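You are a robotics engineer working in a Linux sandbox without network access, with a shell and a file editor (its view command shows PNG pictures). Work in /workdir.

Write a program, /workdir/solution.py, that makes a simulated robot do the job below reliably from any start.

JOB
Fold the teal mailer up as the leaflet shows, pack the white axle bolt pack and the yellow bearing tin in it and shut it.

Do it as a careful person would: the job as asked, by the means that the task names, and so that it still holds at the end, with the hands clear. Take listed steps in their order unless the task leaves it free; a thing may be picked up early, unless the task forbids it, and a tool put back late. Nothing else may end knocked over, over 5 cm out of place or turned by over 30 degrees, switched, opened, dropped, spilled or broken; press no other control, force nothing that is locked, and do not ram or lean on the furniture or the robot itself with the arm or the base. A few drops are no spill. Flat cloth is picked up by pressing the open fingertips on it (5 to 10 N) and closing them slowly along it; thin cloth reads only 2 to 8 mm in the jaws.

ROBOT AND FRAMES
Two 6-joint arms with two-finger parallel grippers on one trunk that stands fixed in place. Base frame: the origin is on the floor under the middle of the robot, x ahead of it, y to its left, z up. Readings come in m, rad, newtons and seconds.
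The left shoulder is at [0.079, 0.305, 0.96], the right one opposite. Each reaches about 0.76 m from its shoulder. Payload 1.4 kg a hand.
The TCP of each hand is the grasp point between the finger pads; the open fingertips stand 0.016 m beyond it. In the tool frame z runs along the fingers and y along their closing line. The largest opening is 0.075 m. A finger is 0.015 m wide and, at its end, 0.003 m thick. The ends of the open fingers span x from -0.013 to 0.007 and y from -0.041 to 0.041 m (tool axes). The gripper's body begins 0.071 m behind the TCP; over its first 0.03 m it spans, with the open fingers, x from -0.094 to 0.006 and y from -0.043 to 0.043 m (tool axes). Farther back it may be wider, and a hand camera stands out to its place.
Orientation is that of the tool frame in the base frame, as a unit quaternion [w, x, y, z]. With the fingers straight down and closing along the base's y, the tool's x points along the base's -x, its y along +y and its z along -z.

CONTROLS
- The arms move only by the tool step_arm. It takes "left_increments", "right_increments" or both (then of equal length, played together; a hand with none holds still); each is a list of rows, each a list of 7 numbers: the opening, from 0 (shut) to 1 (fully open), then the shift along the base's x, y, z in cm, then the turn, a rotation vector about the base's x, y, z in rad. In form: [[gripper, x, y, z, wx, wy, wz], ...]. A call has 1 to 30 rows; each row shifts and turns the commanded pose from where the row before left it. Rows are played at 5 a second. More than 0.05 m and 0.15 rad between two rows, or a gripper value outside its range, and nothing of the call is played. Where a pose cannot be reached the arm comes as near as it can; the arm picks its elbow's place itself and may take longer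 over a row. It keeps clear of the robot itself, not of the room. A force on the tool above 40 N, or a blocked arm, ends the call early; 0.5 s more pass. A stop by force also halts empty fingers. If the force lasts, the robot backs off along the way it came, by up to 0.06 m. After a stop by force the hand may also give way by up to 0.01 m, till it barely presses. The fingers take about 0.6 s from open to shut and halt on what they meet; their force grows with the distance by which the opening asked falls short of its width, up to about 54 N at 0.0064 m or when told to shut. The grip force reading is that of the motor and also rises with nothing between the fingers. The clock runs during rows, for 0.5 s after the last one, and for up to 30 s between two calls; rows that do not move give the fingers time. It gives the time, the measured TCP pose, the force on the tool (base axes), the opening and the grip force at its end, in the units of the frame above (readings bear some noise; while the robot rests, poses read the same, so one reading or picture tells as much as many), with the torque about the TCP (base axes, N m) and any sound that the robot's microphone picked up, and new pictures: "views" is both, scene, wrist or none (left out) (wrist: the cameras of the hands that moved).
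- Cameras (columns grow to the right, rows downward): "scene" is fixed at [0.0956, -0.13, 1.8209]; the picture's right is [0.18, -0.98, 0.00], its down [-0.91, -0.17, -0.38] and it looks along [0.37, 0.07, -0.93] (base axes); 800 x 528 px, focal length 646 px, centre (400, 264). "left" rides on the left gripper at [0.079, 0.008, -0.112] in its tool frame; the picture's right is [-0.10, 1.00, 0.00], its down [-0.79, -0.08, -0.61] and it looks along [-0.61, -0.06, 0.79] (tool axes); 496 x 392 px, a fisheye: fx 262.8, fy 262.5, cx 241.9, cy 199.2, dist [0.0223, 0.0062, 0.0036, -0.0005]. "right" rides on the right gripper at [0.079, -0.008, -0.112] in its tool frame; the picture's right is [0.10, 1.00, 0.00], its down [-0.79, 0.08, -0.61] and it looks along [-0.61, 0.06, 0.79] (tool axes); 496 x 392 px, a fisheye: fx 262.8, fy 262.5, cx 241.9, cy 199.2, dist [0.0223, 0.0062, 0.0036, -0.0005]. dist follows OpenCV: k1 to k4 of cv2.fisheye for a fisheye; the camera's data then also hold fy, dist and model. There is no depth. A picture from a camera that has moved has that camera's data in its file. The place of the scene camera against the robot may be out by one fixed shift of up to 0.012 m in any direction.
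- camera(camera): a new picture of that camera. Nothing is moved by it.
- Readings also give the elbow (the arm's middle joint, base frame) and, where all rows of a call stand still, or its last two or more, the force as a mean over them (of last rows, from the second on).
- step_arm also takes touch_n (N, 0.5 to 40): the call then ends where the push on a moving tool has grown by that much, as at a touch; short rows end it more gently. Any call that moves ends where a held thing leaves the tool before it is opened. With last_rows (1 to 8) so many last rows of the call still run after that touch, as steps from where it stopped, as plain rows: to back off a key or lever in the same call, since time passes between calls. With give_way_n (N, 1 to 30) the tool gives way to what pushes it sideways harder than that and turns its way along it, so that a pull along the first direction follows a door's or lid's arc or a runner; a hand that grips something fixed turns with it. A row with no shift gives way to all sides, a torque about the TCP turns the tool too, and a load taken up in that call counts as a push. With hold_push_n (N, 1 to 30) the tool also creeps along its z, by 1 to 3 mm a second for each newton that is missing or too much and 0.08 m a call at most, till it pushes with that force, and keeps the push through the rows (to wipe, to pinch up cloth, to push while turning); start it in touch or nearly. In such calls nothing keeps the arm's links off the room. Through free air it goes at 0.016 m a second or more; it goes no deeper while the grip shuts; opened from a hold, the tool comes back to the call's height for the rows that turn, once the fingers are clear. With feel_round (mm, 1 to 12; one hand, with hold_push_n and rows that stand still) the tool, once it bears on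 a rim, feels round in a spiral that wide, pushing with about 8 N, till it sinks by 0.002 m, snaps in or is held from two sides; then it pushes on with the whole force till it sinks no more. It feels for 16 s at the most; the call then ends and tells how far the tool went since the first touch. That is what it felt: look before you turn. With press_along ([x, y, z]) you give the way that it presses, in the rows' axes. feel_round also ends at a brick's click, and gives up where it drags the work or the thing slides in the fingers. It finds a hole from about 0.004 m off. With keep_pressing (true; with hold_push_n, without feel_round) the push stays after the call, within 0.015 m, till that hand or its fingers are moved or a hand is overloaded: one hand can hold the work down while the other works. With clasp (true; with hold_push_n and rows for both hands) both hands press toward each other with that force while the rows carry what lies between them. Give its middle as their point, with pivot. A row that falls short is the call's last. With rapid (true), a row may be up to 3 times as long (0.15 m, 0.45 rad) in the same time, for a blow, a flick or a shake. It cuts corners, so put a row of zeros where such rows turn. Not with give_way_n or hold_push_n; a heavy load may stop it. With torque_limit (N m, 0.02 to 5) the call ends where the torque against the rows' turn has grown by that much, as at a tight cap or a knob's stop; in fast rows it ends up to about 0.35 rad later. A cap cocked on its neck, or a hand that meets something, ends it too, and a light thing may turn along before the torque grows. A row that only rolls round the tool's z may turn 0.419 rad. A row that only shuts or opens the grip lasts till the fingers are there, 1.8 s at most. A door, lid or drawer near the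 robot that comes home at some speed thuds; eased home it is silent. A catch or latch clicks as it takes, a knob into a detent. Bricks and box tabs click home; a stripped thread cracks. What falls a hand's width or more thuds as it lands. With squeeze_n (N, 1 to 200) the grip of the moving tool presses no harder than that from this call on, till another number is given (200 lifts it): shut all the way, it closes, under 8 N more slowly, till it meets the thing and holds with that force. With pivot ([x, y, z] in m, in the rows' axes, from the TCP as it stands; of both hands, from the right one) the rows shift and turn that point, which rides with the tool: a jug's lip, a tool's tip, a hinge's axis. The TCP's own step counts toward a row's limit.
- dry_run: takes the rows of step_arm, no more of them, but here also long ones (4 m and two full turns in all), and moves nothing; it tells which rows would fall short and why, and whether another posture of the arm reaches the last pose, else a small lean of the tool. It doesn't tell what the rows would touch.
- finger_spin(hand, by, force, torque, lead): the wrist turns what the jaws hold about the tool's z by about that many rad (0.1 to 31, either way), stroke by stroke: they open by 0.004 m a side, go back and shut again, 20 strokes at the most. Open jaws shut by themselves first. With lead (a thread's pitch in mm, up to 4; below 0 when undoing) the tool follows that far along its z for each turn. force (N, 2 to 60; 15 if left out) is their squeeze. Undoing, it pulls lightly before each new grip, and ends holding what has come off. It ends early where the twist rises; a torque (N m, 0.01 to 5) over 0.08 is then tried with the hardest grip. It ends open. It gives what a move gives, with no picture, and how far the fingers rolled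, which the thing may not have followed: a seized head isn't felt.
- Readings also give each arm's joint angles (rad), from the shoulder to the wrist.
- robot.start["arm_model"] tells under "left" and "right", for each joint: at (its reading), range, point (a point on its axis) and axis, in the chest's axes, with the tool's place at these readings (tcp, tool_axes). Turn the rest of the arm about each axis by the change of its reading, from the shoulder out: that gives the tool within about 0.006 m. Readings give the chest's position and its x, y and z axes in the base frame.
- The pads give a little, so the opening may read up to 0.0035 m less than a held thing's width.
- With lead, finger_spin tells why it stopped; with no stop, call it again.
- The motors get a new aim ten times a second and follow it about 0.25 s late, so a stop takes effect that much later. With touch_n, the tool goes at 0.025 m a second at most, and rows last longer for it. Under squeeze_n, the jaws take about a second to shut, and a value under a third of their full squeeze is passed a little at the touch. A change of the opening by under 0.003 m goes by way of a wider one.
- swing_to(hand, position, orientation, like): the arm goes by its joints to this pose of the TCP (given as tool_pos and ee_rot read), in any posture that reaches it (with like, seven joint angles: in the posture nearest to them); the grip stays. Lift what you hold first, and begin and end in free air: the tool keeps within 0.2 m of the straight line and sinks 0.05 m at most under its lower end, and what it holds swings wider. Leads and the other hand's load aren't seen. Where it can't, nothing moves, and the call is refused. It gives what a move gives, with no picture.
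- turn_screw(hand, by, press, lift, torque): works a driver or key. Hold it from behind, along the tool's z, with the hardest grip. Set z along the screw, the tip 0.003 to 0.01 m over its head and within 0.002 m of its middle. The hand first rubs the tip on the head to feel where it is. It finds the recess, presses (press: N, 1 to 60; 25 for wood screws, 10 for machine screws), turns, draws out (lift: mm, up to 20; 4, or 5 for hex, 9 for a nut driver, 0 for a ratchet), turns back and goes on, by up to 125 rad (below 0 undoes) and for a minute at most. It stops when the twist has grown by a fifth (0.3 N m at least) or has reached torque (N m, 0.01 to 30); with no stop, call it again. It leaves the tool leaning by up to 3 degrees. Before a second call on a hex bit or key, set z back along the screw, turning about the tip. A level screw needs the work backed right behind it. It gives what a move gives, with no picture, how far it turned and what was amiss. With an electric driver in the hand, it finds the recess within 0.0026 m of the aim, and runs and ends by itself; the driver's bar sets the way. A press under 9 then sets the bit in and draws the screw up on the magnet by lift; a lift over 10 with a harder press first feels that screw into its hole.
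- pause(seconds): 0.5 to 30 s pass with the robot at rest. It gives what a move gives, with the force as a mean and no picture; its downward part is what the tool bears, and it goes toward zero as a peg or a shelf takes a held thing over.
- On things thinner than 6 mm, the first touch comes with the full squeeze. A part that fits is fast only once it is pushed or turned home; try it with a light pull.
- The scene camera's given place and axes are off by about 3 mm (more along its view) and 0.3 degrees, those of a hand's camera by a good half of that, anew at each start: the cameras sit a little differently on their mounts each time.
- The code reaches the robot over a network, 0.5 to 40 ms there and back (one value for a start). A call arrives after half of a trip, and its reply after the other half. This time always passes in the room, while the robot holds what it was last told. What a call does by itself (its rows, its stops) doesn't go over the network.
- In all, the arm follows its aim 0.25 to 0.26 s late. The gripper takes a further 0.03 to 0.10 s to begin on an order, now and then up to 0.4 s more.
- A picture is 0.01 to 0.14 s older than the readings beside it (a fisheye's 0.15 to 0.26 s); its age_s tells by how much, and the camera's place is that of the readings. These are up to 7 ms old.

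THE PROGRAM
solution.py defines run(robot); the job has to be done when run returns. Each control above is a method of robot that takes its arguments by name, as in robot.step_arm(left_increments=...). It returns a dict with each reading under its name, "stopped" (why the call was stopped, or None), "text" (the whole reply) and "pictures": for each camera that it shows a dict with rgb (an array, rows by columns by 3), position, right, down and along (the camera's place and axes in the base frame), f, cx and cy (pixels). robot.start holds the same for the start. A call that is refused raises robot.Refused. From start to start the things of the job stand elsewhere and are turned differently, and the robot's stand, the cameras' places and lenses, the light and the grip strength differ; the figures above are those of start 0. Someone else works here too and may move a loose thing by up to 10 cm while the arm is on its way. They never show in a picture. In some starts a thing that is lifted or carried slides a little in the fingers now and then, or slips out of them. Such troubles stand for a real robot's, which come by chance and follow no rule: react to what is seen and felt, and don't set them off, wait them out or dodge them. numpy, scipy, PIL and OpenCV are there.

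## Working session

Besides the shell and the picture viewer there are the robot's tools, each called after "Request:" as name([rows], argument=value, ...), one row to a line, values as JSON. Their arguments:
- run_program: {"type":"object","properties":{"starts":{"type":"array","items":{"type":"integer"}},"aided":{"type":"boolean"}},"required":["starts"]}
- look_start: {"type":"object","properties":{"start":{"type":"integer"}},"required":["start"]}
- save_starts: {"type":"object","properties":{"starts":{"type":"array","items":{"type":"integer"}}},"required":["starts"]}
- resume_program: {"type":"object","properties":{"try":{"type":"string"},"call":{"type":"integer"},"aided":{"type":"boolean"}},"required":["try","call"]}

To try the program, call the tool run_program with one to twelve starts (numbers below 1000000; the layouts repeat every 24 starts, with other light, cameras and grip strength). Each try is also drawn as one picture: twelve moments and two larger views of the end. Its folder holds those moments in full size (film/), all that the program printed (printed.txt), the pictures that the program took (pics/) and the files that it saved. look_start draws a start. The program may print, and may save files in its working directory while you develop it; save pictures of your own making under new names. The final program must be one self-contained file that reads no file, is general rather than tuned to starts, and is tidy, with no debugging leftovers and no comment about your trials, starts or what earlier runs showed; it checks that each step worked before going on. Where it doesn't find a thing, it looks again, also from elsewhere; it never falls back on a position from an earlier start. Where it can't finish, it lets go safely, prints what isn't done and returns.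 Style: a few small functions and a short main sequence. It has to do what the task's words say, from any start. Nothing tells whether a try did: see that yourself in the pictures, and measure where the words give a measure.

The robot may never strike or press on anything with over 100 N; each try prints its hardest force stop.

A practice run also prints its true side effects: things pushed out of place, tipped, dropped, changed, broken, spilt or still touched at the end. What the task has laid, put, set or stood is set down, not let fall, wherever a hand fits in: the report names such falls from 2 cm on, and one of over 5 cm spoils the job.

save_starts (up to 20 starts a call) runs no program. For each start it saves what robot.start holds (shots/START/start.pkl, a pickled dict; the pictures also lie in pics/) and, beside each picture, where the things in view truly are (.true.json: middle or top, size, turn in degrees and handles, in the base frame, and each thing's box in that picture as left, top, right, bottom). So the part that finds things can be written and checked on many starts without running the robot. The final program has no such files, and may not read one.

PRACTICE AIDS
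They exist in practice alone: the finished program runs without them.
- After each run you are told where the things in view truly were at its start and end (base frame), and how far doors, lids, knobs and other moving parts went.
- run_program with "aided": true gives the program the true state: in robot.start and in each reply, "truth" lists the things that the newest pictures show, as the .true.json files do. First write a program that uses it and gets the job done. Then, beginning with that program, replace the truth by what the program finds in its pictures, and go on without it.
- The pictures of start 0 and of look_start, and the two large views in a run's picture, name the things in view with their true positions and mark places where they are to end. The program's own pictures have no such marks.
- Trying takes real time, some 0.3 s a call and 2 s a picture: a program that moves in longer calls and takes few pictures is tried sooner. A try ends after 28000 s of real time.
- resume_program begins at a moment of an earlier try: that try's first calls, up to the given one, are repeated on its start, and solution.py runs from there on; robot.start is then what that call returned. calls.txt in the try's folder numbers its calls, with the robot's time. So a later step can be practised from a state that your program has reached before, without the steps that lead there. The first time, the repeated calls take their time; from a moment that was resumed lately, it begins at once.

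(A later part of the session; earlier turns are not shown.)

Request:
run_program(starts=[56,57,58,59,60,61,62,63,64,66,99,76], aided=true)

```text
start 56: the program ran to its end; ended at 562 s after 308 calls; force stops 1, the hardest at 40 N; side effects: none; picture: runs/063_start56/film.png
truly, at the start (base frame, m): teal mailer middle [0.444, 0.015, 0.741], turned -178.0 degrees; white axle bolt pack middle [0.311, -0.257, 0.751], turned -109.0 degrees; teal mailer inside top [0.444, 0.011, 0.743], turned -178.0 degrees; yellow bearing tin middle [0.414, 0.347, 0.75], turned -84.0 degrees; teal mailer right lid wing middle [0.34, -0.169, 0.741], turned to 0.0 degrees (shut 90.0, open 0.0); teal mailer right back ear middle [0.324, -0.078, 0.741], turned to 0.0 degrees (shut 90.0, open 0.0); teal mailer right front ear middle [0.319, 0.102, 0.741], turned to -0.0 degrees (shut 90.0, open 0.0); teal mailer lid middle [0.449, -0.165, 0.741], turned to -0.0 degrees (shut 90.0, open 0.0); teal mailer right outer wall middle [0.316, 0.012, 0.741], turned to -0.0 degrees (shut 90.0, open 0.0); teal mailer back wall middle [0.447, -0.076, 0.741], turned to -0.0 degrees (shut 90.0, open 0.0); teal mailer right wall top middle [0.283, 0.011, 0.741], turned to 0.0 degrees (shut 90.0, open 0.0); teal mailer right inner wall middle [0.251, 0.01, 0.741], turned to 0.0 degrees (shut 90.0, open 0.0); teal mailer front wall middle [0.442, 0.106, 0.741], turned to 0.0 degrees (shut 90.0, open 0.0); teal mailer tuck flap middle [0.452, -0.251, 0.741], turned to -0.0 degrees (shut 90.0, open 0.0); teal mailer left lid wing middle [0.558, -0.163, 0.741], turned to 0.0 degrees (shut 90.0, open 0.0); teal mailer left back ear middle [0.569, -0.071, 0.741], turned to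 0.0 degrees (shut 90.0, open 0.0)
truly, at the end (base frame, m): teal mailer middle [0.379, -0.024, 0.741], turned -89.0 degrees; white axle bolt pack middle [0.4, -0.504, 0.751], turned 179.0 degrees; teal mailer inside top [0.383, -0.023, 0.743], turned -89.0 degrees; yellow bearing tin middle [0.573, 0.389, 0.75], turned -92.0 degrees; teal mailer right lid wing middle [0.456, -0.13, 0.861], turned to 9.0 degrees (shut 90.0, open 0.0); teal mailer right front ear middle [0.342, -0.125, 0.773], turned to 78.0 degrees (shut 90.0, open 0.0); teal mailer right back ear middle [0.42, -0.12, 0.774], turned to 85.8 degrees (shut 90.0, open 0.0); teal mailer left inner wall middle [0.375, 0.17, 0.742], turned to 0.3 degrees (shut 90.0, open 0.0); teal mailer right wall top middle [0.383, -0.184, 0.742], turned to 0.0 degrees (shut 90.0, open 0.0); teal mailer left lid wing middle [0.454, 0.087, 0.861], turned to 0.9 degrees (shut 90.0, open 0.0); teal mailer right outer wall middle [0.382, -0.151, 0.742], turned to 0.1 degrees (shut 90.0, open 0.0); teal mailer left wall top middle [0.376, 0.137, 0.742], turned to 0.2 degrees (shut 90.0, open 0.0); teal mailer left front ear middle [0.31, 0.097, 0.769], turned to -2.6 degrees (shut 90.0, open 0.0); teal mailer right inner wall middle [0.383, -0.217, 0.742], turned to -0.0 degrees (shut 90.0, open 0.0); teal mailer left outer wall middle [0.377, 0.104, 0.742], turned to 0.0 degrees (shut 90.0, open 0.0); teal mailer left back ear middle [0.449, 0.1, 0.768], turned to -13.0 degrees (shut 90.0, open 0.0)
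truly, parts that move: teal mailer right lid wing turns from 90 (shut) to 0 (open) degrees: 0 at the start, 0 to 22.1 on the way, 9 at the end; teal mailer right back ear turns from 90 (shut) to 0 (open) degrees: 0 at the start, -27.8 to 146.7 on the way, 85.8 at the end; teal mailer right front ear turns from 90 (shut) to 0 (open) degrees: -0 at the start, -16.1 to 162 on the way, 78 at the end; teal mailer lid turns from 90 (shut) to 0 (open) degrees: -0 at the start, -0 to 15.2 on the way, 2.2 at the end; teal mailer right outer wall turns from 90 (shut) to 0 (open) degrees: -0 at the start, -0.1 to 5.6 on the way, 0.1 at the end; teal mailer back wall turns from 90 (shut) to 0 (open) degrees: -0 at the start, -0.2 to 101.3 on the way, 83 at the end; teal mailer right wall top turns from 90 (shut) to 0 (open) degrees: 0 at the start, -0.2 to 4.6 on the way, 0 at the end; teal mailer right inner wall turns from 90 (shut) to 0 (open) degrees: 0 at the start, -0.1 to 4.2 on the way, -0 at the end
FAILED in build_side Trouble("the right wall's tabs did not click home")

start 57: the program ran to its end; ended at 742 s after 387 calls; force stops 0; side effects: none; picture: runs/063_start57/film.png
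truly, at the start (base frame, m): teal mailer middle [0.438, -0.069, 0.741], turned -112.0 degrees; white axle bolt pack middle [0.449, -0.402, 0.751], turned -73.0 degrees; teal mailer inside top [0.442, -0.071, 0.743], turned -112.0 degrees; yellow bearing tin middle [0.535, 0.235, 0.75], turned 67.0 degrees; teal mailer right wall top middle [0.377, -0.218, 0.741], turned to 0.0 degrees (shut 90.0, open 0.0); teal mailer right outer wall middle [0.389, -0.188, 0.741], turned to 0.0 degrees (shut 90.0, open 0.0); teal mailer right inner wall middle [0.365, -0.248, 0.741], turned to 0.0 degrees (shut 90.0, open 0.0); teal mailer right front ear middle [0.308, -0.148, 0.741], turned to -0.0 degrees (shut 90.0, open 0.0); teal mailer right back ear middle [0.474, -0.216, 0.741], turned to 0.0 degrees (shut 90.0, open 0.0); teal mailer front wall middle [0.354, -0.035, 0.741], turned to 0.0 degrees (shut 90.0, open 0.0); teal mailer left front ear middle [0.401, 0.078, 0.741], turned to -0.0 degrees (shut 90.0, open 0.0); teal mailer back wall middle [0.522, -0.104, 0.741], turned to -0.0 degrees (shut 90.0, open 0.0); teal mailer right lid wing middle [0.565, -0.239, 0.741], turned to 0.0 degrees (shut 90.0, open 0.0); teal mailer left outer wall middle [0.486, 0.049, 0.741], turned to 0.0 degrees (shut 90.0, open 0.0); teal mailer left wall top middle [0.499, 0.08, 0.741], turned to 0.0 degrees (shut 90.0, open 0.0); teal mailer left inner wall middle [0.511, 0.109, 0.741], turned to 0.0 degrees (shut 90.0, open 0.0)
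truly, at the end (base frame, m): teal mailer middle [0.378, 0.035, 0.741], turned -121.0 degrees; white axle bolt pack middle [0.364, 0.001, 0.754], turned -31.0 degrees; teal mailer inside top [0.382, 0.033, 0.743], turned -121.0 degrees; yellow bearing tin middle [0.403, 0.063, 0.753], turned 34.0 degrees; teal mailer right lid wing middle [0.335, -0.04, 0.829], turned to 91.7 degrees (shut 90.0, open 0.0); teal mailer left lid wing middle [0.425, 0.108, 0.829], turned to 91.0 degrees (shut 90.0, open 0.0); teal mailer right wall top middle [0.329, -0.046, 0.8], turned to 91.9 degrees (shut 90.0, open 0.0); teal mailer left wall top middle [0.428, 0.116, 0.8], turned to 92.2 degrees (shut 90.0, open 0.0); teal mailer right outer wall middle [0.327, -0.049, 0.771], turned to 89.5 degrees (shut 90.0, open 0.0); teal mailer left front ear middle [0.396, 0.135, 0.772], turned to 89.5 degrees (shut 90.0, open 0.0); teal mailer right front ear middle [0.297, -0.027, 0.772], turned to 89.5 degrees (shut 90.0, open 0.0); teal mailer right inner wall middle [0.331, -0.043, 0.771], turned to 87.4 degrees (shut 90.0, open 0.0); teal mailer left outer wall middle [0.43, 0.119, 0.771], turned to 89.5 degrees (shut 90.0, open 0.0); teal mailer left inner wall middle [0.426, 0.113, 0.771], turned to 87.1 degrees (shut 90.0, open 0.0); teal mailer tuck flap middle [0.338, 0.06, 0.876], turned to 68.8 degrees (shut 90.0, open 0.0); teal mailer lid middle [0.394, 0.025, 0.844], turned to 42.7 degrees (shut 90.0, open 0.0)
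truly, parts that move: teal mailer right wall top turns from 90 (shut) to 0 (open) degrees: 0 at the start, 0 to 98.8 on the way, 91.9 at the end; teal mailer right outer wall turns from 90 (shut) to 0 (open) degrees: 0 at the start, 0 to 90.6 on the way, 89.5 at the end; teal mailer right inner wall turns from 90 (shut) to 0 (open) degrees: 0 at the start, 0 to 107.1 on the way, 87.4 at the end; teal mailer right front ear turns from 90 (shut) to 0 (open) degrees: -0 at the start, -23.4 to 159.7 on the way, 89.5 at the end; teal mailer right back ear turns from 90 (shut) to 0 (open) degrees: 0 at the start, -27.8 to 149.4 on the way, 89.6 at the end; teal mailer front wall turns from 90 (shut) to 0 (open) degrees: 0 at the start, 0 to 144.7 on the way, 84.9 at the end; teal mailer left front ear turns from 90 (shut) to 0 (open) degrees: -0 at the start, -23.4 to 159 on the way, 89.5 at the end; teal mailer back wall turns from 90 (shut) to 0 (open) degrees: -0 at the start, -0 to 147.9 on the way, 91.3 at the end
done 387

start 58: the program ran to its end; ended at 835 s after 447 calls; force stops 2, the hardest at 40 N; side effects: none; picture: runs/063_start58/film.png
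truly, at the start (base frame, m): teal mailer middle [0.496, -0.168, 0.741], turned -22.0 degrees; white axle bolt pack middle [0.459, -0.336, 0.751], turned -126.0 degrees; teal mailer inside top [0.498, -0.165, 0.743], turned -22.0 degrees; yellow bearing tin middle [0.35, 0.033, 0.75], turned 110.0 degrees; teal mailer left inner wall middle [0.317, -0.096, 0.741], turned to 0.0 degrees (shut 90.0, open 0.0); teal mailer left front ear middle [0.349, -0.206, 0.741], turned to -0.0 degrees (shut 90.0, open 0.0); teal mailer left wall top middle [0.347, -0.108, 0.741], turned to 0.0 degrees (shut 90.0, open 0.0); teal mailer left back ear middle [0.417, -0.04, 0.741], turned to 0.0 degrees (shut 90.0, open 0.0); teal mailer left outer wall middle [0.378, -0.121, 0.741], turned to 0.0 degrees (shut 90.0, open 0.0); teal mailer left lid wing middle [0.463, 0.041, 0.741], turned to 0.0 degrees (shut 90.0, open 0.0); teal mailer front wall middle [0.463, -0.253, 0.741], turned to 0.0 degrees (shut 90.0, open 0.0); teal mailer back wall middle [0.53, -0.084, 0.741], turned to -0.0 degrees (shut 90.0, open 0.0); teal mailer lid middle [0.564, -0.001, 0.741], turned to -0.0 degrees (shut 90.0, open 0.0); teal mailer right front ear middle [0.576, -0.297, 0.741], turned to -0.0 degrees (shut 90.0, open 0.0); teal mailer tuck flap middle [0.596, 0.079, 0.741], turned to -0.0 degrees (shut 90.0, open 0.0); teal mailer right outer wall middle [0.615, -0.216, 0.741], turned to 0.0 degrees (shut 90.0, open 0.0)
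truly, at the end (base frame, m): teal mailer middle [0.379, 0.039, 0.741], turned -121.0 degrees; white axle bolt pack middle [0.364, 0.007, 0.754], turned 151.0 degrees; teal mailer inside top [0.383, 0.037, 0.743], turned -121.0 degrees; yellow bearing tin middle [0.4, 0.067, 0.753], turned 112.0 degrees; teal mailer right lid wing middle [0.34, -0.038, 0.836], turned to 91.5 degrees (shut 90.0, open 0.0); teal mailer right wall top middle [0.331, -0.043, 0.8], turned to 92.0 degrees (shut 90.0, open 0.0); teal mailer left lid wing middle [0.428, 0.11, 0.836], turned to 92.3 degrees (shut 90.0, open 0.0); teal mailer left wall top middle [0.428, 0.121, 0.8], turned to 92.3 degrees (shut 90.0, open 0.0); teal mailer right outer wall middle [0.329, -0.046, 0.771], turned to 89.5 degrees (shut 90.0, open 0.0); teal mailer right inner wall middle [0.333, -0.04, 0.771], turned to 87.3 degrees (shut 90.0, open 0.0); teal mailer left front ear middle [0.397, 0.139, 0.771], turned to 89.5 degrees (shut 90.0, open 0.0); teal mailer left outer wall middle [0.429, 0.124, 0.771], turned to 89.5 degrees (shut 90.0, open 0.0); teal mailer left inner wall middle [0.426, 0.118, 0.771], turned to 87.0 degrees (shut 90.0, open 0.0); teal mailer tuck flap middle [0.347, 0.058, 0.891], turned to 64.2 degrees (shut 90.0, open 0.0); teal mailer lid middle [0.4, 0.027, 0.848], turned to 35.9 degrees (shut 90.0, open 0.0); teal mailer front wall middle [0.325, 0.071, 0.771], turned to 87.8 degrees (shut 90.0, open 0.0)
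truly, parts that move: teal mailer left inner wall turns from 90 (shut) to 0 (open) degrees: 0 at the start, 0 to 110.3 on the way, 87 at the end; teal mailer left front ear turns from 90 (shut) to 0 (open) degrees: -0 at the start, -19.5 to 164.1 on the way, 89.5 at the end; teal mailer left wall top turns from 90 (shut) to 0 (open) degrees: 0 at the start, -0.3 to 98.1 on the way, 92.3 at the end; teal mailer left back ear turns from 90 (shut) to 0 (open) degrees: 0 at the start, -35.1 to 156.7 on the way, 89.5 at the end; teal mailer left outer wall turns from 90 (shut) to 0 (open) degrees: 0 at the start, -0.2 to 90.5 on the way, 89.5 at the end; teal mailer left lid wing turns from 90 (shut) to 0 (open) degrees: 0 at the start, -0.1 to 155.7 on the way, 92.3 at the end; teal mailer front wall turns from 90 (shut) to 0 (open) degrees: 0 at the start, -0.4 to 143.3 on the way, 87.8 at the end; teal mailer back wall turns from 90 (shut) to 0 (open) degrees: -0 at the start, -0 to 149.7 on the way, 91.3 at the end
done 447

start 59: the program ran to its end; ended at 1025 s after 548 calls; force stops 0; side effects: none; picture: runs/063_start59/film.png
truly, at the start (base frame, m): teal mailer middle [0.416, 0.013, 0.741], turned -59.0 degrees; white axle bolt pack middle [0.354, -0.237, 0.751], turned -150.0 degrees; teal mailer inside top [0.42, 0.015, 0.743], turned -59.0 degrees; yellow bearing tin middle [0.409, 0.446, 0.75], turned 170.0 degrees; teal mailer left inner wall middle [0.316, 0.178, 0.741], turned to 0.0 degrees (shut 90.0, open 0.0); teal mailer left wall top middle [0.333, 0.151, 0.741], turned to 0.0 degrees (shut 90.0, open 0.0); teal mailer left outer wall middle [0.35, 0.122, 0.741], turned to 0.0 degrees (shut 90.0, open 0.0);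 teal mailer left back ear middle [0.43, 0.164, 0.741], turned to 0.0 degrees (shut 90.0, open 0.0); teal mailer left front ear middle [0.276, 0.071, 0.741], turned to -0.0 degrees (shut 90.0, open 0.0); teal mailer front wall middle [0.339, -0.034, 0.741], turned to 0.0 degrees (shut 90.0, open 0.0); teal mailer left lid wing middle [0.516, 0.2, 0.741], turned to 0.0 degrees (shut 90.0, open 0.0); teal mailer right front ear middle [0.403, -0.138, 0.741], turned to -0.0 degrees (shut 90.0, open 0.0); teal mailer back wall middle [0.494, 0.06, 0.741], turned to -0.0 degrees (shut 90.0, open 0.0); teal mailer lid middle [0.571, 0.107, 0.741], turned to -0.0 degrees (shut 90.0, open 0.0); teal mailer right outer wall middle [0.483, -0.096, 0.741], turned to 0.0 degrees (shut 90.0, open 0.0); teal mailer right wall top middle [0.5, -0.125, 0.741], turned to 0.0 degrees (shut 90.0, open 0.0)
truly, at the end (base frame, m): teal mailer middle [0.393, -0.011, 0.741], turned -117.0 degrees; white axle bolt pack middle [0.377, -0.049, 0.754], turned 153.0 degrees; yellow bearing tin middle [0.42, 0.022, 0.753], turned 108.0 degrees; teal mailer right wall top middle [0.35, -0.096, 0.8], turned to 93.7 degrees (shut 90.0, open 0.0); teal mailer left wall top middle [0.437, 0.073, 0.8], turned to 92.7 degrees (shut 90.0, open 0.0); teal mailer right front ear middle [0.318, -0.08, 0.772], turned to 89.5 degrees (shut 90.0, open 0.0); teal mailer left front ear middle [0.404, 0.09, 0.772], turned to 89.5 degrees (shut 90.0, open 0.0); teal mailer right outer wall middle [0.349, -0.099, 0.771], turned to 89.5 degrees (shut 90.0, open 0.0); teal mailer right lid wing middle [0.354, -0.089, 0.776], turned to 90.3 degrees (shut 90.0, open 0.0); teal mailer left outer wall middle [0.438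, 0.076, 0.771], turned to 89.5 degrees (shut 90.0, open 0.0); teal mailer right inner wall middle [0.352, -0.093, 0.771], turned to 85.5 degrees (shut 90.0, open 0.0); teal mailer left lid wing middle [0.433, 0.067, 0.776], turned to 89.0 degrees (shut 90.0, open 0.0); teal mailer left inner wall middle [0.435, 0.07, 0.771], turned to 86.6 degrees (shut 90.0, open 0.0); teal mailer lid middle [0.394, -0.012, 0.798], turned to 90.9 degrees (shut 90.0, open 0.0); teal mailer tuck flap middle [0.341, 0.015, 0.77], turned to 88.6 degrees (shut 90.0, open 0.0); teal mailer front wall middle [0.336, 0.018, 0.771], turned to 85.1 degrees (shut 90.0, open 0.0)
truly, parts that move: teal mailer left inner wall turns from 90 (shut) to 0 (open) degrees: 0 at the start, 0 to 110.4 on the way, 86.6 at the end; teal mailer left wall top turns from 90 (shut) to 0 (open) degrees: 0 at the start, -0.4 to 98.3 on the way, 92.7 at the end; teal mailer left outer wall turns from 90 (shut) to 0 (open) degrees: 0 at the start, 0 to 90.5 on the way, 89.5 at the end; teal mailer left back ear turns from 90 (shut) to 0 (open) degrees: 0 at the start, -31.9 to 163.9 on the way, 89.5 at the end; teal mailer left front ear turns from 90 (shut) to 0 (open) degrees: -0 at the start, -27.9 to 159 on the way, 89.5 at the end; teal mailer front wall turns from 90 (shut) to 0 (open) degrees: 0 at the start, 0 to 146.9 on the way, 85.1 at the end; teal mailer left lid wing turns from 90 (shut) to 0 (open) degrees: 0 at the start, -0.6 to 146.4 on the way, 89 at the end; teal mailer right front ear turns from 90 (shut) to 0 (open) degrees: -0 at the start, -27.9 to 157.4 on the way, 89.5 at the end
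done 548

start 60: the program ran to its end; ended at 891 s after 491 calls; force stops 1, the hardest at 40 N; side effects: none; picture: runs/063_start60/film.png
truly, at the start (base frame, m): teal mailer middle [0.444, -0.102, 0.741], turned -40.0 degrees; white axle bolt pack middle [0.454, -0.33, 0.751], turned -134.0 degrees; teal mailer inside top [0.447, -0.099, 0.743], turned -40.0 degrees; yellow bearing tin middle [0.594, 0.246, 0.75], turned 165.0 degrees; teal mailer left inner wall middle [0.297, 0.022, 0.741], turned to 0.0 degrees (shut 90.0, open 0.0); teal mailer left wall top middle [0.322, 0.001, 0.741], turned to 0.0 degrees (shut 90.0, open 0.0); teal mailer left back ear middle [0.409, 0.045, 0.741], turned to 0.0 degrees (shut 90.0, open 0.0); teal mailer left outer wall middle [0.347, -0.02, 0.741], turned to 0.0 degrees (shut 90.0, open 0.0); teal mailer left lid wing middle [0.479, 0.107, 0.741], turned to 0.0 degrees (shut 90.0, open 0.0); teal mailer left front ear middle [0.293, -0.092, 0.741], turned to -0.0 degrees (shut 90.0, open 0.0); teal mailer back wall middle [0.503, -0.033, 0.741], turned to -0.0 degrees (shut 90.0, open 0.0); teal mailer lid middle [0.561, 0.035, 0.741], turned to -0.0 degrees (shut 90.0, open 0.0); teal mailer front wall middle [0.386, -0.172, 0.741], turned to 0.0 degrees (shut 90.0, open 0.0); teal mailer tuck flap middle [0.616, 0.101, 0.741], turned to -0.0 degrees (shut 90.0, open 0.0); paste pot middle [0.626, -0.485, 0.761], turned -100.0 degrees; teal mailer right back ear middle [0.596, -0.113, 0.741], turned to 0.0 degrees (shut 90.0, open 0.0)
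truly, at the end (base frame, m): teal mailer middle [0.387, 0.04, 0.741], turned -116.0 degrees; white axle bolt pack middle [0.378, 0.0, 0.754], turned 152.0 degrees; teal mailer inside top [0.391, 0.038, 0.743], turned -116.0 degrees; yellow bearing tin middle [0.423, 0.06, 0.753], turned 130.0 degrees; teal mailer right wall top middle [0.345, -0.046, 0.8], turned to 91.7 degrees (shut 90.0, open 0.0); teal mailer left wall top middle [0.43, 0.125, 0.8], turned to 92.2 degrees (shut 90.0, open 0.0); teal mailer right front ear middle [0.312, -0.029, 0.772], turned to 89.5 degrees (shut 90.0, open 0.0); teal mailer left front ear middle [0.397, 0.141, 0.772], turned to 89.5 degrees (shut 90.0, open 0.0); teal mailer right outer wall middle [0.343, -0.049, 0.771], turned to 89.5 degrees (shut 90.0, open 0.0); teal mailer left outer wall middle [0.431, 0.128, 0.771], turned to 89.5 degrees (shut 90.0, open 0.0); teal mailer right lid wing middle [0.349, -0.038, 0.776], turned to 90.6 degrees (shut 90.0, open 0.0); teal mailer right inner wall middle [0.347, -0.042, 0.771], turned to 87.6 degrees (shut 90.0, open 0.0); teal mailer left lid wing middle [0.426, 0.117, 0.776], turned to 91.8 degrees (shut 90.0, open 0.0); teal mailer left inner wall middle [0.428, 0.122, 0.771], turned to 87.1 degrees (shut 90.0, open 0.0); teal mailer lid middle [0.388, 0.04, 0.798], turned to 90.9 degrees (shut 90.0, open 0.0); teal mailer tuck flap middle [0.334, 0.066, 0.77], turned to 88.6 degrees (shut 90.0, open 0.0)
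truly, parts that move: teal mailer left inner wall turns from 90 (shut) to 0 (open) degrees: 0 at the start, 0 to 111.3 on the way, 87.1 at the end; teal mailer left wall top turns from 90 (shut) to 0 (open) degrees: 0 at the start, -0.4 to 97.9 on the way, 92.2 at the end; teal mailer left back ear turns from 90 (shut) to 0 (open) degrees: 0 at the start, -28 to 164.3 on the way, 89.5 at the end; teal mailer left outer wall turns from 90 (shut) to 0 (open) degrees: 0 at the start, 0 to 90.5 on the way, 89.5 at the end; teal mailer left lid wing turns from 90 (shut) to 0 (open) degrees: 0 at the start, 0 to 156 on the way, 91.8 at the end; teal mailer left front ear turns from 90 (shut) to 0 (open) degrees: -0 at the start, -13.6 to 159.6 on the way, 89.5 at the end; teal mailer back wall turns from 90 (shut) to 0 (open) degrees: -0 at the start, -0 to 148.1 on the way, 91.3 at the end; teal mailer lid turns from 90 (shut) to 0 (open) degrees: -0 at the start, -1.7 to 90.9 on the way, 90.9 at the end
done 491

start 61: the program ran to its end; ended at 740 s after 397 calls; force stops 0; side effects: none; picture: runs/063_start61/film.png
truly, at the start (base frame, m): teal mailer middle [0.459, 0.045, 0.741], turned -95.0 degrees; white axle bolt pack middle [0.505, -0.324, 0.751], turned 34.0 degrees; teal mailer inside top [0.463, 0.045, 0.743], turned -95.0 degrees; yellow bearing tin middle [0.44, 0.318, 0.75], turned -172.0 degrees; teal mailer left inner wall middle [0.474, 0.237, 0.741], turned to 0.0 degrees (shut 90.0, open 0.0); teal mailer left front ear middle [0.379, 0.174, 0.741], turned to -0.0 degrees (shut 90.0, open 0.0); teal mailer right inner wall middle [0.444, -0.148, 0.741], turned to 0.0 degrees (shut 90.0, open 0.0); teal mailer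 left wall top middle [0.472, 0.205, 0.741], turned to 0.0 degrees (shut 90.0, open 0.0)
truly, at the end (base frame, m): teal mailer middle [0.377, 0.038, 0.741], turned -127.0 degrees; white axle bolt pack middle [0.353, 0.011, 0.754], turned -37.0 degrees; teal mailer inside top [0.381, 0.035, 0.743], turned -127.0 degrees; yellow bearing tin middle [0.403, 0.065, 0.753], turned 141.0 degrees; teal mailer right lid wing middle [0.327, -0.032, 0.828], turned to 91.5 degrees (shut 90.0, open 0.0); teal mailer right wall top middle [0.321, -0.039, 0.801], turned to 83.1 degrees (shut 90.0, open 0.0); teal mailer left lid wing middle [0.43, 0.107, 0.828], turned to 89.3 degrees (shut 90.0, open 0.0); teal mailer left wall top middle [0.434, 0.114, 0.801], turned to 90.4 degrees (shut 90.0, open 0.0); teal mailer right outer wall middle [0.319, -0.041, 0.771], turned to 89.6 degrees (shut 90.0, open 0.0); teal mailer right inner wall middle [0.323, -0.036, 0.772], turned to 96.2 degrees (shut 90.0, open 0.0); teal mailer right front ear middle [0.291, -0.017, 0.772], turned to 89.5 degrees (shut 90.0, open 0.0); teal mailer left front ear middle [0.405, 0.136, 0.772], turned to 89.5 degrees (shut 90.0, open 0.0); teal mailer left outer wall middle [0.436, 0.117, 0.771], turned to 89.5 degrees (shut 90.0, open 0.0); teal mailer left inner wall middle [0.432, 0.111, 0.771], turned to 88.9 degrees (shut 90.0, open 0.0); teal mailer tuck flap middle [0.339, 0.067, 0.873], turned to 70.6 degrees (shut 90.0, open 0.0); teal mailer lid middle [0.391, 0.027, 0.843], turned to 43.9 degrees (shut 90.0, open 0.0)
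truly, parts that move: teal mailer left inner wall turns from 90 (shut) to 0 (open) degrees: 0 at the start, 0 to 111.2 on the way, 88.9 at the end; teal mailer left front ear turns from 90 (shut) to 0 (open) degrees: -0 at the start, -18.4 to 156.9 on the way, 89.5 at the end; teal mailer right inner wall turns from 90 (shut) to 0 (open) degrees: 0 at the start, 0 to 109.4 on the way, 96.2 at the end; teal mailer left wall top turns from 90 (shut) to 0 (open) degrees: 0 at the start, -0.4 to 97.5 on the way, 90.4 at the end; teal mailer left outer wall turns from 90 (shut) to 0 (open) degrees: 0 at the start, 0 to 90.5 on the way, 89.5 at the end; teal mailer front wall turns from 90 (shut) to 0 (open) degrees: 0 at the start, 0 to 142.9 on the way, 85.1 at the end; teal mailer left back ear turns from 90 (shut) to 0 (open) degrees: 0 at the start, -27.8 to 160.9 on the way, 89.5 at the end; teal mailer right outer wall turns from 90 (shut) to 0 (open) degrees: 0 at the start, 0 to 90.7 on the way, 89.6 at the end
done 397

start 62: the program ran to its end; ended at 789 s after 397 calls; force stops 0; side effects: mailer front is still touched; picture: runs/063_start62/film.png
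truly, at the start (base frame, m): teal mailer middle [0.456, -0.012, 0.741], turned 130.0 degrees; white axle bolt pack middle [0.491, -0.299, 0.751], turned 10.0 degrees; teal mailer inside top [0.453, -0.014, 0.743], turned 130.0 degrees; yellow bearing tin middle [0.502, 0.314, 0.75], turned -117.0 degrees; teal mailer right inner wall middle [0.332, 0.136, 0.741], turned to 0.0 degrees (shut 90.0, open 0.0); teal mailer lid middle [0.319, -0.128, 0.741], turned to -0.0 degrees (shut 90.0, open 0.0); teal mailer right wall top middle [0.353, 0.111, 0.741], turned to 0.0 degrees (shut 90.0, open 0.0); teal mailer right outer wall middle [0.374, 0.086, 0.741], turned to 0.0 degrees (shut 90.0, open 0.0); teal mailer back wall middle [0.387, -0.071, 0.741], turned to -0.0 degrees (shut 90.0, open 0.0); teal mailer right lid wing middle [0.247, -0.046, 0.741], turned to 0.0 degrees (shut 90.0, open 0.0); teal mailer right back ear middle [0.309, 0.024, 0.741], turned to 0.0 degrees (shut 90.0, open 0.0); teal mailer tuck flap middle [0.253, -0.184, 0.741], turned to -0.0 degrees (shut 90.0, open 0.0); teal mailer right front ear middle [0.446, 0.139, 0.741], turned to -0.0 degrees (shut 90.0, open 0.0); teal mailer left lid wing middle [0.388, -0.212, 0.741], turned to 0.0 degrees (shut 90.0, open 0.0); teal mailer left back ear middle [0.467, -0.163, 0.741], turned to 0.0 degrees (shut 90.0, open 0.0); teal mailer front wall middle [0.526, 0.047, 0.741], turned to 0.0 degrees (shut 90.0, open 0.0)
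truly, at the end (base frame, m): teal mailer middle [0.412, -0.021, 0.741], turned -79.0 degrees; white axle bolt pack middle [0.424, -0.053, 0.754], turned 11.0 degrees; teal mailer inside top [0.416, -0.021, 0.743], turned -79.0 degrees; yellow bearing tin middle [0.411, 0.02, 0.754], turned -117.0 degrees; teal mailer front wall middle [0.351, -0.033, 0.771], turned to 87.4 degrees (shut 90.0, open 0.0); teal mailer right inner wall middle [0.429, -0.111, 0.772], turned to 92.4 degrees (shut 90.0, open 0.0); teal mailer right wall top middle [0.43, -0.115, 0.801], turned to 86.9 degrees (shut 90.0, open 0.0); teal mailer right outer wall middle [0.43, -0.118, 0.771], turned to 89.5 degrees (shut 90.0, open 0.0); teal mailer left wall top middle [0.395, 0.072, 0.801], turned to 89.9 degrees (shut 90.0, open 0.0); teal mailer left lid wing middle [0.445, 0.08, 0.863], turned to 73.3 degrees (shut 90.0, open 0.0); teal mailer left outer wall middle [0.394, 0.076, 0.771], turned to 89.5 degrees (shut 90.0, open 0.0); teal mailer back wall middle [0.475, -0.01, 0.771], turned to 84.7 degrees (shut 90.0, open 0.0); teal mailer left inner wall middle [0.396, 0.069, 0.772], turned to 89.4 degrees (shut 90.0, open 0.0); teal mailer left back ear middle [0.431, 0.079, 0.772], turned to 89.5 degrees (shut 90.0, open 0.0); teal mailer right lid wing middle [0.498, -0.116, 0.862], turned to 9.8 degrees (shut 90.0, open 0.0); teal mailer lid middle [0.482, -0.008, 0.86], turned to 1.3 degrees (shut 90.0, open 0.0)
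truly, parts that move: teal mailer right inner wall turns from 90 (shut) to 0 (open) degrees: 0 at the start, 0 to 110.6 on the way, 92.4 at the end; teal mailer lid turns from 90 (shut) to 0 (open) degrees: -0 at the start, -1.3 to 11.4 on the way, 1.3 at the end; teal mailer right wall top turns from 90 (shut) to 0 (open) degrees: 0 at the start, -0.2 to 95.6 on the way, 86.9 at the end; teal mailer right outer wall turns from 90 (shut) to 0 (open) degrees: 0 at the start, -0.2 to 90.5 on the way, 89.5 at the end; teal mailer back wall turns from 90 (shut) to 0 (open) degrees: -0 at the start, -0.1 to 149 on the way, 84.7 at the end; teal mailer right lid wing turns from 90 (shut) to 0 (open) degrees: 0 at the start, 0 to 24.7 on the way, 9.8 at the end; teal mailer right back ear turns from 90 (shut) to 0 (open) degrees: 0 at the start, -32 to 152.9 on the way, 89.5 at the end; teal mailer tuck flap turns from 90 (shut) to 0 (open) degrees: -0 at the start, -0.5 to 0.6 on the way, -0.3 at the end
FAILED in fold_flaps Trouble('the left wing does not stay folded')

start 63: the program ran to its end; ended at 788 s after 419 calls; force stops 0; side effects: none; picture: runs/063_start63/film.png
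truly, at the start (base frame, m): teal mailer middle [0.555, 0.056, 0.741], turned 57.0 degrees; white axle bolt pack middle [0.411, -0.368, 0.751], turned 22.0 degrees; teal mailer inside top [0.552, 0.059, 0.743], turned 57.0 degrees; yellow bearing tin middle [0.419, 0.319, 0.75], turned 92.0 degrees; teal mailer tuck flap middle [0.333, 0.203, 0.741], turned to -0.0 degrees (shut 90.0, open 0.0); teal mailer left lid wing middle [0.343, 0.066, 0.741], turned to 0.0 degrees (shut 90.0, open 0.0); teal mailer lid middle [0.404, 0.156, 0.741], turned to -0.0 degrees (shut 90.0, open 0.0); teal mailer left inner wall middle [0.449, -0.105, 0.741], turned to 0.0 degrees (shut 90.0, open 0.0); teal mailer left back ear middle [0.413, 0.004, 0.741], turned to 0.0 degrees (shut 90.0, open 0.0); teal mailer left wall top middle [0.467, -0.078, 0.741], turned to 0.0 degrees (shut 90.0, open 0.0); teal mailer left outer wall middle [0.485, -0.051, 0.741], turned to 0.0 degrees (shut 90.0, open 0.0); teal mailer back wall middle [0.479, 0.107, 0.741], turned to -0.0 degrees (shut 90.0, open 0.0); teal mailer right lid wing middle [0.463, 0.247, 0.741], turned to 0.0 degrees (shut 90.0, open 0.0); teal mailer left front ear middle [0.563, -0.095, 0.741], turned to -0.0 degrees (shut 90.0, open 0.0); teal mailer right back ear middle [0.548, 0.208, 0.741], turned to 0.0 degrees (shut 90.0, open 0.0); teal mailer right outer wall middle [0.626, 0.163, 0.741], turned to 0.0 degrees (shut 90.0, open 0.0)
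truly, at the end (base frame, m): teal mailer middle [0.404, 0.035, 0.741], turned -118.0 degrees; white axle bolt pack middle [0.385, 0.006, 0.754], turned -27.0 degrees; teal mailer inside top [0.407, 0.033, 0.743], turned -118.0 degrees; yellow bearing tin middle [0.425, 0.067, 0.753], turned 52.0 degrees; teal mailer right wall top middle [0.359, -0.049, 0.8], turned to 92.2 degrees (shut 90.0, open 0.0); teal mailer left wall top middle [0.449, 0.119, 0.8], turned to 92.2 degrees (shut 90.0, open 0.0); teal mailer right front ear middle [0.326, -0.032, 0.772], turned to 89.5 degrees (shut 90.0, open 0.0); teal mailer right outer wall middle [0.357, -0.052, 0.771], turned to 89.5 degrees (shut 90.0, open 0.0); teal mailer right lid wing middle [0.363, -0.041, 0.776], turned to 91.4 degrees (shut 90.0, open 0.0); teal mailer right inner wall middle [0.361, -0.046, 0.771], turned to 87.1 degrees (shut 90.0, open 0.0); teal mailer left front ear middle [0.416, 0.136, 0.772], turned to 89.5 degrees (shut 90.0, open 0.0); teal mailer left outer wall middle [0.45, 0.122, 0.771], turned to 89.5 degrees (shut 90.0, open 0.0); teal mailer left lid wing middle [0.444, 0.112, 0.776], turned to 90.1 degrees (shut 90.0, open 0.0); teal mailer left inner wall middle [0.447, 0.116, 0.771], turned to 87.1 degrees (shut 90.0, open 0.0); teal mailer lid middle [0.404, 0.035, 0.798], turned to 90.9 degrees (shut 90.0, open 0.0); teal mailer tuck flap middle [0.352, 0.063, 0.77], turned to 88.5 degrees (shut 90.0, open 0.0)
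truly, parts that move: teal mailer tuck flap turns from 90 (shut) to 0 (open) degrees: -0 at the start, -1.6 to 110.8 on the way, 88.5 at the end; teal mailer left lid wing turns from 90 (shut) to 0 (open) degrees: 0 at the start, -0.7 to 151.7 on the way, 90.1 at the end; teal mailer lid turns from 90 (shut) to 0 (open) degrees: -0 at the start, -1.8 to 90.9 on the way, 90.9 at the end; teal mailer left inner wall turns from 90 (shut) to 0 (open) degrees: 0 at the start, 0 to 116.2 on the way, 87.1 at the end; teal mailer left back ear turns from 90 (shut) to 0 (open) degrees: 0 at the start, -34.1 to 162.4 on the way, 89.5 at the end; teal mailer left wall top turns from 90 (shut) to 0 (open) degrees: 0 at the start, -0.3 to 98.2 on the way, 92.2 at the end; teal mailer left outer wall turns from 90 (shut) to 0 (open) degrees: 0 at the start, 0 to 90.5 on the way, 89.5 at the end; teal mailer back wall turns from 90 (shut) to 0 (open) degrees: -0 at the start, -0.1 to 149.5 on the way, 91.3 at the end
done 419

start 64: the program ran to its end; ended at 750 s after 400 calls; force stops 0; side effects: none; picture: runs/063_start64/film.png
truly, at the start (base frame, m): teal mailer middle [0.415, -0.007, 0.741], turned -91.0 degrees; white axle bolt pack middle [0.531, -0.309, 0.751], turned -92.0 degrees; teal mailer inside top [0.419, -0.007, 0.743], turned -91.0 degrees; yellow bearing tin middle [0.551, 0.237, 0.75], turned 142.0 degrees; paste pot middle [0.576, -0.485, 0.761], turned -100.0 degrees; teal mailer left inner wall middle [0.418, 0.186, 0.741], turned to 0.0 degrees (shut 90.0, open 0.0); teal mailer left wall top middle [0.417, 0.154, 0.741], turned to 0.0 degrees (shut 90.0, open 0.0); lube dropper middle [0.676, -0.49, 0.779], turned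 90.0 degrees; teal mailer left front ear middle [0.327, 0.117, 0.741], turned to -0.0 degrees (shut 90.0, open 0.0); teal mailer right inner wall middle [0.412, -0.2, 0.741], turned to 0.0 degrees (shut 90.0, open 0.0); teal mailer left outer wall middle [0.417, 0.121, 0.741], turned to 0.0 degrees (shut 90.0, open 0.0); teal mailer right wall top middle [0.412, -0.168, 0.741], turned to 0.0 degrees (shut 90.0, open 0.0)
truly, at the end (base frame, m): teal mailer middle [0.384, 0.044, 0.741], turned -120.0 degrees; white axle bolt pack middle [0.37, 0.01, 0.754], turned -30.0 degrees; teal mailer inside top [0.387, 0.042, 0.743], turned -120.0 degrees; yellow bearing tin middle [0.406, 0.072, 0.753], turned 109.0 degrees; teal mailer right lid wing middle [0.346, -0.034, 0.838], turned to 91.7 degrees (shut 90.0, open 0.0); teal mailer right wall top middle [0.336, -0.039, 0.8], turned to 91.8 degrees (shut 90.0, open 0.0); teal mailer left lid wing middle [0.433, 0.115, 0.838], turned to 90.4 degrees (shut 90.0, open 0.0); teal mailer left wall top middle [0.432, 0.126, 0.801], turned to 88.7 degrees (shut 90.0, open 0.0); teal mailer right outer wall middle [0.334, -0.042, 0.771], turned to 89.5 degrees (shut 90.0, open 0.0); teal mailer right inner wall middle [0.338, -0.035, 0.771], turned to 87.5 degrees (shut 90.0, open 0.0); teal mailer left front ear middle [0.402, 0.143, 0.77], turned to 89.5 degrees (shut 90.0, open 0.0); teal mailer left outer wall middle [0.433, 0.129, 0.771], turned to 89.5 degrees (shut 90.0, open 0.0); teal mailer left inner wall middle [0.43, 0.123, 0.772], turned to 90.6 degrees (shut 90.0, open 0.0); teal mailer tuck flap middle [0.354, 0.061, 0.892], turned to 66.4 degrees (shut 90.0, open 0.0); teal mailer lid middle [0.406, 0.031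, 0.849], turned to 34.4 degrees (shut 90.0, open 0.0); teal mailer front wall middle [0.33, 0.075, 0.771], turned to 88.5 degrees (shut 90.0, open 0.0)
truly, parts that move: teal mailer left inner wall turns from 90 (shut) to 0 (open) degrees: 0 at the start, 0 to 110.7 on the way, 90.6 at the end; teal mailer left wall top turns from 90 (shut) to 0 (open) degrees: 0 at the start, -0.4 to 93.4 on the way, 88.7 at the end; teal mailer left front ear turns from 90 (shut) to 0 (open) degrees: -0 at the start, -13.3 to 159.8 on the way, 89.5 at the end; teal mailer right inner wall turns from 90 (shut) to 0 (open) degrees: 0 at the start, 0 to 105.6 on the way, 87.5 at the end; teal mailer left outer wall turns from 90 (shut) to 0 (open) degrees: 0 at the start, -0.2 to 90.5 on the way, 89.5 at the end; teal mailer right wall top turns from 90 (shut) to 0 (open) degrees: 0 at the start, -0.2 to 94 on the way, 91.8 at the end; teal mailer left back ear turns from 90 (shut) to 0 (open) degrees: 0 at the start, -34.4 to 167.6 on the way, 89.5 at the end; teal mailer front wall turns from 90 (shut) to 0 (open) degrees: 0 at the start, 0 to 141.1 on the way, 88.5 at the end
done 400

start 66: the program ran to its end; ended at 793 s after 417 calls; force stops 0; side effects: none; picture: runs/063_start66/film.png
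truly, at the start (base frame, m): teal mailer middle [0.503, 0.051, 0.741], turned -138.0 degrees; white axle bolt pack middle [0.458, -0.333, 0.751], turned 113.0 degrees; teal mailer inside top [0.505, 0.048, 0.743], turned -138.0 degrees; yellow bearing tin middle [0.553, 0.285, 0.75], turned -50.0 degrees; teal mailer right inner wall middle [0.359, -0.079, 0.741], turned to 0.0 degrees (shut 90.0, open 0.0); teal mailer right wall top middle [0.383, -0.057, 0.741], turned to 0.0 degrees (shut 90.0, open 0.0); teal mailer right outer wall middle [0.408, -0.035, 0.741], turned to 0.0 degrees (shut 90.0, open 0.0); teal mailer right back ear middle [0.472, -0.098, 0.741], turned to 0.0 degrees (shut 90.0, open 0.0); teal mailer right front ear middle [0.352, 0.036, 0.741], turned to -0.0 degrees (shut 90.0, open 0.0); teal mailer right lid wing middle [0.544, -0.157, 0.741], turned to 0.0 degrees (shut 90.0, open 0.0); teal mailer back wall middle [0.564, -0.017, 0.741], turned to -0.0 degrees (shut 90.0, open 0.0); teal mailer front wall middle [0.442, 0.118, 0.741], turned to 0.0 degrees (shut 90.0, open 0.0); teal mailer lid middle [0.624, -0.083, 0.741], turned to -0.0 degrees (shut 90.0, open 0.0)
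truly, at the end (base frame, m): teal mailer middle [0.405, 0.037, 0.741], turned -120.0 degrees; white axle bolt pack middle [0.386, 0.007, 0.754], turned 151.0 degrees; teal mailer inside top [0.408, 0.035, 0.743], turned -120.0 degrees; yellow bearing tin middle [0.427, 0.072, 0.753], turned -86.0 degrees; teal mailer right lid wing middle [0.364, -0.038, 0.828], turned to 92.0 degrees (shut 90.0, open 0.0); teal mailer right wall top middle [0.358, -0.045, 0.8], turned to 91.0 degrees (shut 90.0, open 0.0); teal mailer left lid wing middle [0.449, 0.113, 0.828], turned to 87.4 degrees (shut 90.0, open 0.0); teal mailer left wall top middle [0.452, 0.12, 0.8], turned to 92.0 degrees (shut 90.0, open 0.0); teal mailer right front ear middle [0.326, -0.027, 0.772], turned to 89.5 degrees (shut 90.0, open 0.0); teal mailer right outer wall middle [0.356, -0.048, 0.771], turned to 89.5 degrees (shut 90.0, open 0.0); teal mailer left front ear middle [0.42, 0.138, 0.772], turned to 89.5 degrees (shut 90.0, open 0.0); teal mailer right inner wall middle [0.36, -0.042, 0.771], turned to 88.3 degrees (shut 90.0, open 0.0); teal mailer left outer wall middle [0.454, 0.123, 0.771], turned to 89.5 degrees (shut 90.0, open 0.0); teal mailer left inner wall middle [0.45, 0.117, 0.771], turned to 87.3 degrees (shut 90.0, open 0.0); teal mailer tuck flap middle [0.362, 0.062, 0.875], turned to 65.3 degrees (shut 90.0, open 0.0); teal mailer lid middle [0.42, 0.029, 0.843], turned to 44.1 degrees (shut 90.0, open 0.0)
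truly, parts that move: teal mailer right inner wall turns from 90 (shut) to 0 (open) degrees: 0 at the start, 0 to 114.8 on the way, 88.3 at the end; teal mailer right wall top turns from 90 (shut) to 0 (open) degrees: 0 at the start, 0 to 98 on the way, 91 at the end; teal mailer right outer wall turns from 90 (shut) to 0 (open) degrees: 0 at the start, 0 to 90.5 on the way, 89.5 at the end; teal mailer right back ear turns from 90 (shut) to 0 (open) degrees: 0 at the start, -28.9 to 147 on the way, 89.6 at the end; teal mailer right front ear turns from 90 (shut) to 0 (open) degrees: -0 at the start, -16.9 to 163.3 on the way, 89.5 at the end; teal mailer right lid wing turns from 90 (shut) to 0 (open) degrees: 0 at the start, -0.5 to 154.7 on the way, 92 at the end; teal mailer back wall turns from 90 (shut) to 0 (open) degrees: -0 at the start, -0.1 to 142 on the way, 91.3 at the end; teal mailer front wall turns from 90 (shut) to 0 (open) degrees: 0 at the start, 0 to 142.3 on the way, 84.8 at the end
done 417

start 99: the program ran to its end; ended at 854 s after 450 calls; force stops 0; side effects: none; picture: runs/063_start99/film.png
truly, at the start (base frame, m): teal mailer middle [0.503, 0.061, 0.741], turned 168.0 degrees; white axle bolt pack middle [0.374, -0.32, 0.751], turned -26.0 degrees; teal mailer inside top [0.502, 0.057, 0.743], turned 168.0 degrees; yellow bearing tin middle [0.438, 0.344, 0.75], turned -52.0 degrees; teal mailer right inner wall middle [0.314, 0.101, 0.741], turned to 0.0 degrees (shut 90.0, open 0.0); teal mailer right wall top middle [0.345, 0.094, 0.741], turned to 0.0 degrees (shut 90.0, open 0.0); teal mailer right lid wing middle [0.359, -0.095, 0.741], turned to 0.0 degrees (shut 90.0, open 0.0); teal mailer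 right outer wall middle [0.377, 0.087, 0.741], turned to 0.0 degrees (shut 90.0, open 0.0); teal mailer right back ear middle [0.365, -0.002, 0.741], turned to 0.0 degrees (shut 90.0, open 0.0); teal mailer right front ear middle [0.401, 0.174, 0.741], turned to -0.0 degrees (shut 90.0, open 0.0); teal mailer lid middle [0.466, -0.115, 0.741], turned to -0.0 degrees (shut 90.0, open 0.0); teal mailer front wall middle [0.521, 0.15, 0.741], turned to 0.0 degrees (shut 90.0, open 0.0); teal mailer tuck flap middle [0.448, -0.199, 0.741], turned to -0.0 degrees (shut 90.0, open 0.0); teal mailer back wall middle [0.484, -0.028, 0.741], turned to -0.0 degrees (shut 90.0, open 0.0); teal mailer left lid wing middle [0.572, -0.139, 0.741], turned to 0.0 degrees (shut 90.0, open 0.0); teal mailer left front ear middle [0.641, 0.124, 0.741], turned to -0.0 degrees (shut 90.0, open 0.0)
truly, at the end (base frame, m): teal mailer middle [0.389, 0.042, 0.741], turned -119.0 degrees; white axle bolt pack middle [0.377, 0.007, 0.754], turned -27.0 degrees; teal mailer inside top [0.392, 0.04, 0.743], turned -119.0 degrees; yellow bearing tin middle [0.407, 0.075, 0.753], turned -97.0 degrees; teal mailer right wall top middle [0.343, -0.042, 0.8], turned to 91.8 degrees (shut 90.0, open 0.0); teal mailer left wall top middle [0.434, 0.125, 0.8], turned to 92.3 degrees (shut 90.0, open 0.0); teal mailer left front ear middle [0.402, 0.143, 0.772], turned to 89.5 degrees (shut 90.0, open 0.0); teal mailer right front ear middle [0.311, -0.024, 0.772], turned to 89.5 degrees (shut 90.0, open 0.0); teal mailer right outer wall middle [0.341, -0.045, 0.771], turned to 89.5 degrees (shut 90.0, open 0.0); teal mailer left outer wall middle [0.436, 0.128, 0.771], turned to 89.5 degrees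 (shut 90.0, open 0.0); teal mailer right lid wing middle [0.347, -0.034, 0.776], turned to 90.8 degrees (shut 90.0, open 0.0); teal mailer right inner wall middle [0.345, -0.038, 0.771], turned to 87.5 degrees (shut 90.0, open 0.0); teal mailer left lid wing middle [0.43, 0.118, 0.776], turned to 91.8 degrees (shut 90.0, open 0.0); teal mailer left inner wall middle [0.433, 0.122, 0.771], turned to 87.0 degrees (shut 90.0, open 0.0); teal mailer lid middle [0.389, 0.042, 0.798], turned to 90.9 degrees (shut 90.0, open 0.0); teal mailer tuck flap middle [0.337, 0.07, 0.77], turned to 88.6 degrees (shut 90.0, open 0.0)
truly, parts that move: teal mailer right inner wall turns from 90 (shut) to 0 (open) degrees: 0 at the start, 0 to 110.4 on the way, 87.5 at the end; teal mailer right wall top turns from 90 (shut) to 0 (open) degrees: 0 at the start, 0 to 98.5 on the way, 91.8 at the end; teal mailer right lid wing turns from 90 (shut) to 0 (open) degrees: 0 at the start, -0.1 to 154.8 on the way, 90.8 at the end; teal mailer right outer wall turns from 90 (shut) to 0 (open) degrees: 0 at the start, 0 to 90.5 on the way, 89.5 at the end; teal mailer right back ear turns from 90 (shut) to 0 (open) degrees: 0 at the start, -29.2 to 147.6 on the way, 89.6 at the end; teal mailer right front ear turns from 90 (shut) to 0 (open) degrees: -0 at the start, -26.4 to 165.8 on the way, 89.5 at the end; teal mailer lid turns from 90 (shut) to 0 (open) degrees: -0 at the start, -1.6 to 90.9 on the way, 90.9 at the end; teal mailer front wall turns from 90 (shut) to 0 (open) degrees: 0 at the start, 0 to 145.7 on the way, 84.8 at the end
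done 450

start 76: the program ran to its end; ended at 1030 s after 551 calls; force stops 0; side effects: none; picture: runs/063_start76/film.png
truly, at the start (base frame, m): teal mailer middle [0.408, -0.007, 0.741], turned -87.0 degrees; white axle bolt pack middle [0.44, -0.298, 0.751], turned -17.0 degrees; teal mailer inside top [0.412, -0.006, 0.743], turned -87.0 degrees; yellow bearing tin middle [0.468, 0.393, 0.75], turned 156.0 degrees; teal mailer left front ear middle [0.313, 0.111, 0.741], turned to -0.0 degrees (shut 90.0, open 0.0); teal mailer right front ear middle [0.325, -0.133, 0.741], turned to -0.0 degrees (shut 90.0, open 0.0); teal mailer left outer wall middle [0.402, 0.121, 0.741], turned to 0.0 degrees (shut 90.0, open 0.0); teal mailer left wall top middle [0.4, 0.154, 0.741], turned to 0.0 degrees (shut 90.0, open 0.0); teal mailer front wall middle [0.318, -0.011, 0.741], turned to 0.0 degrees (shut 90.0, open 0.0); teal mailer left inner wall middle [0.398, 0.186, 0.741], turned to 0.0 degrees (shut 90.0, open 0.0); teal mailer right outer wall middle [0.415, -0.134, 0.741], turned to 0.0 degrees (shut 90.0, open 0.0); teal mailer right wall top middle [0.417, -0.167, 0.741], turned to 0.0 degrees (shut 90.0, open 0.0); teal mailer right inner wall middle [0.418, -0.199, 0.741], turned to 0.0 degrees (shut 90.0, open 0.0); teal mailer left back ear middle [0.492, 0.12, 0.741], turned to 0.0 degrees (shut 90.0, open 0.0); teal mailer right back ear middle [0.504, -0.124, 0.741], turned to 0.0 degrees (shut 90.0, open 0.0); teal mailer back wall middle [0.499, -0.002, 0.741], turned to -0.0 degrees (shut 90.0, open 0.0)
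truly, at the end (base frame, m): teal mailer middle [0.391, -0.014, 0.741], turned -109.0 degrees; white axle bolt pack middle [0.377, -0.055, 0.754], turned -20.0 degrees; teal mailer left wall top middle [0.422, 0.076, 0.8], turned to 92.7 degrees (shut 90.0, open 0.0); teal mailer right wall top middle [0.359, -0.104, 0.801], turned to 90.0 degrees (shut 90.0, open 0.0); teal mailer right front ear middle [0.325, -0.092, 0.772], turned to 89.5 degrees (shut 90.0, open 0.0); teal mailer left outer wall middle [0.423, 0.079, 0.771], turned to 89.5 degrees (shut 90.0, open 0.0); teal mailer right outer wall middle [0.358, -0.107, 0.771], turned to 89.5 degrees (shut 90.0, open 0.0); teal mailer left lid wing middle [0.419, 0.069, 0.776], turned to 89.2 degrees (shut 90.0, open 0.0); teal mailer left inner wall middle [0.421, 0.072, 0.771], turned to 86.6 degrees (shut 90.0, open 0.0); teal mailer right inner wall middle [0.361, -0.1, 0.771], turned to 89.3 degrees (shut 90.0, open 0.0); teal mailer lid middle [0.391, -0.014, 0.798], turned to 90.9 degrees (shut 90.0, open 0.0); teal mailer tuck flap middle [0.335, 0.006, 0.77], turned to 88.6 degrees (shut 90.0, open 0.0); teal mailer front wall middle [0.33, 0.007, 0.771], turned to 84.9 degrees (shut 90.0, open 0.0); teal mailer back wall middle [0.448, -0.034, 0.771], turned to 91.3 degrees (shut 90.0, open 0.0); paste pot middle [0.576, -0.385, 0.761], turned -100.0 degrees; mailer leaflet middle [0.838, 0.026, 0.873], turned -74.0 degrees
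truly, parts that move: teal mailer left front ear turns from 90 (shut) to 0 (open) degrees: -0 at the start, -21.2 to 160.5 on the way, 89.5 at the end; teal mailer right front ear turns from 90 (shut) to 0 (open) degrees: -0 at the start, -21.2 to 160.4 on the way, 89.5 at the end; teal mailer left outer wall turns from 90 (shut) to 0 (open) degrees: 0 at the start, 0 to 90.5 on the way, 89.5 at the end; teal mailer left wall top turns from 90 (shut) to 0 (open) degrees: 0 at the start, -0.4 to 98.1 on the way, 92.7 at the end; teal mailer front wall turns from 90 (shut) to 0 (open) degrees: 0 at the start, 0 to 143.9 on the way, 84.9 at the end; teal mailer left inner wall turns from 90 (shut) to 0 (open) degrees: 0 at the start, 0 to 111.3 on the way, 86.6 at the end; teal mailer right outer wall turns from 90 (shut) to 0 (open) degrees: 0 at the start, -0.1 to 90.5 on the way, 89.5 at the end; teal mailer right wall top turns from 90 (shut) to 0 (open) degrees: 0 at the start, -0.3 to 98.7 on the way, 90 at the end
done 551
```

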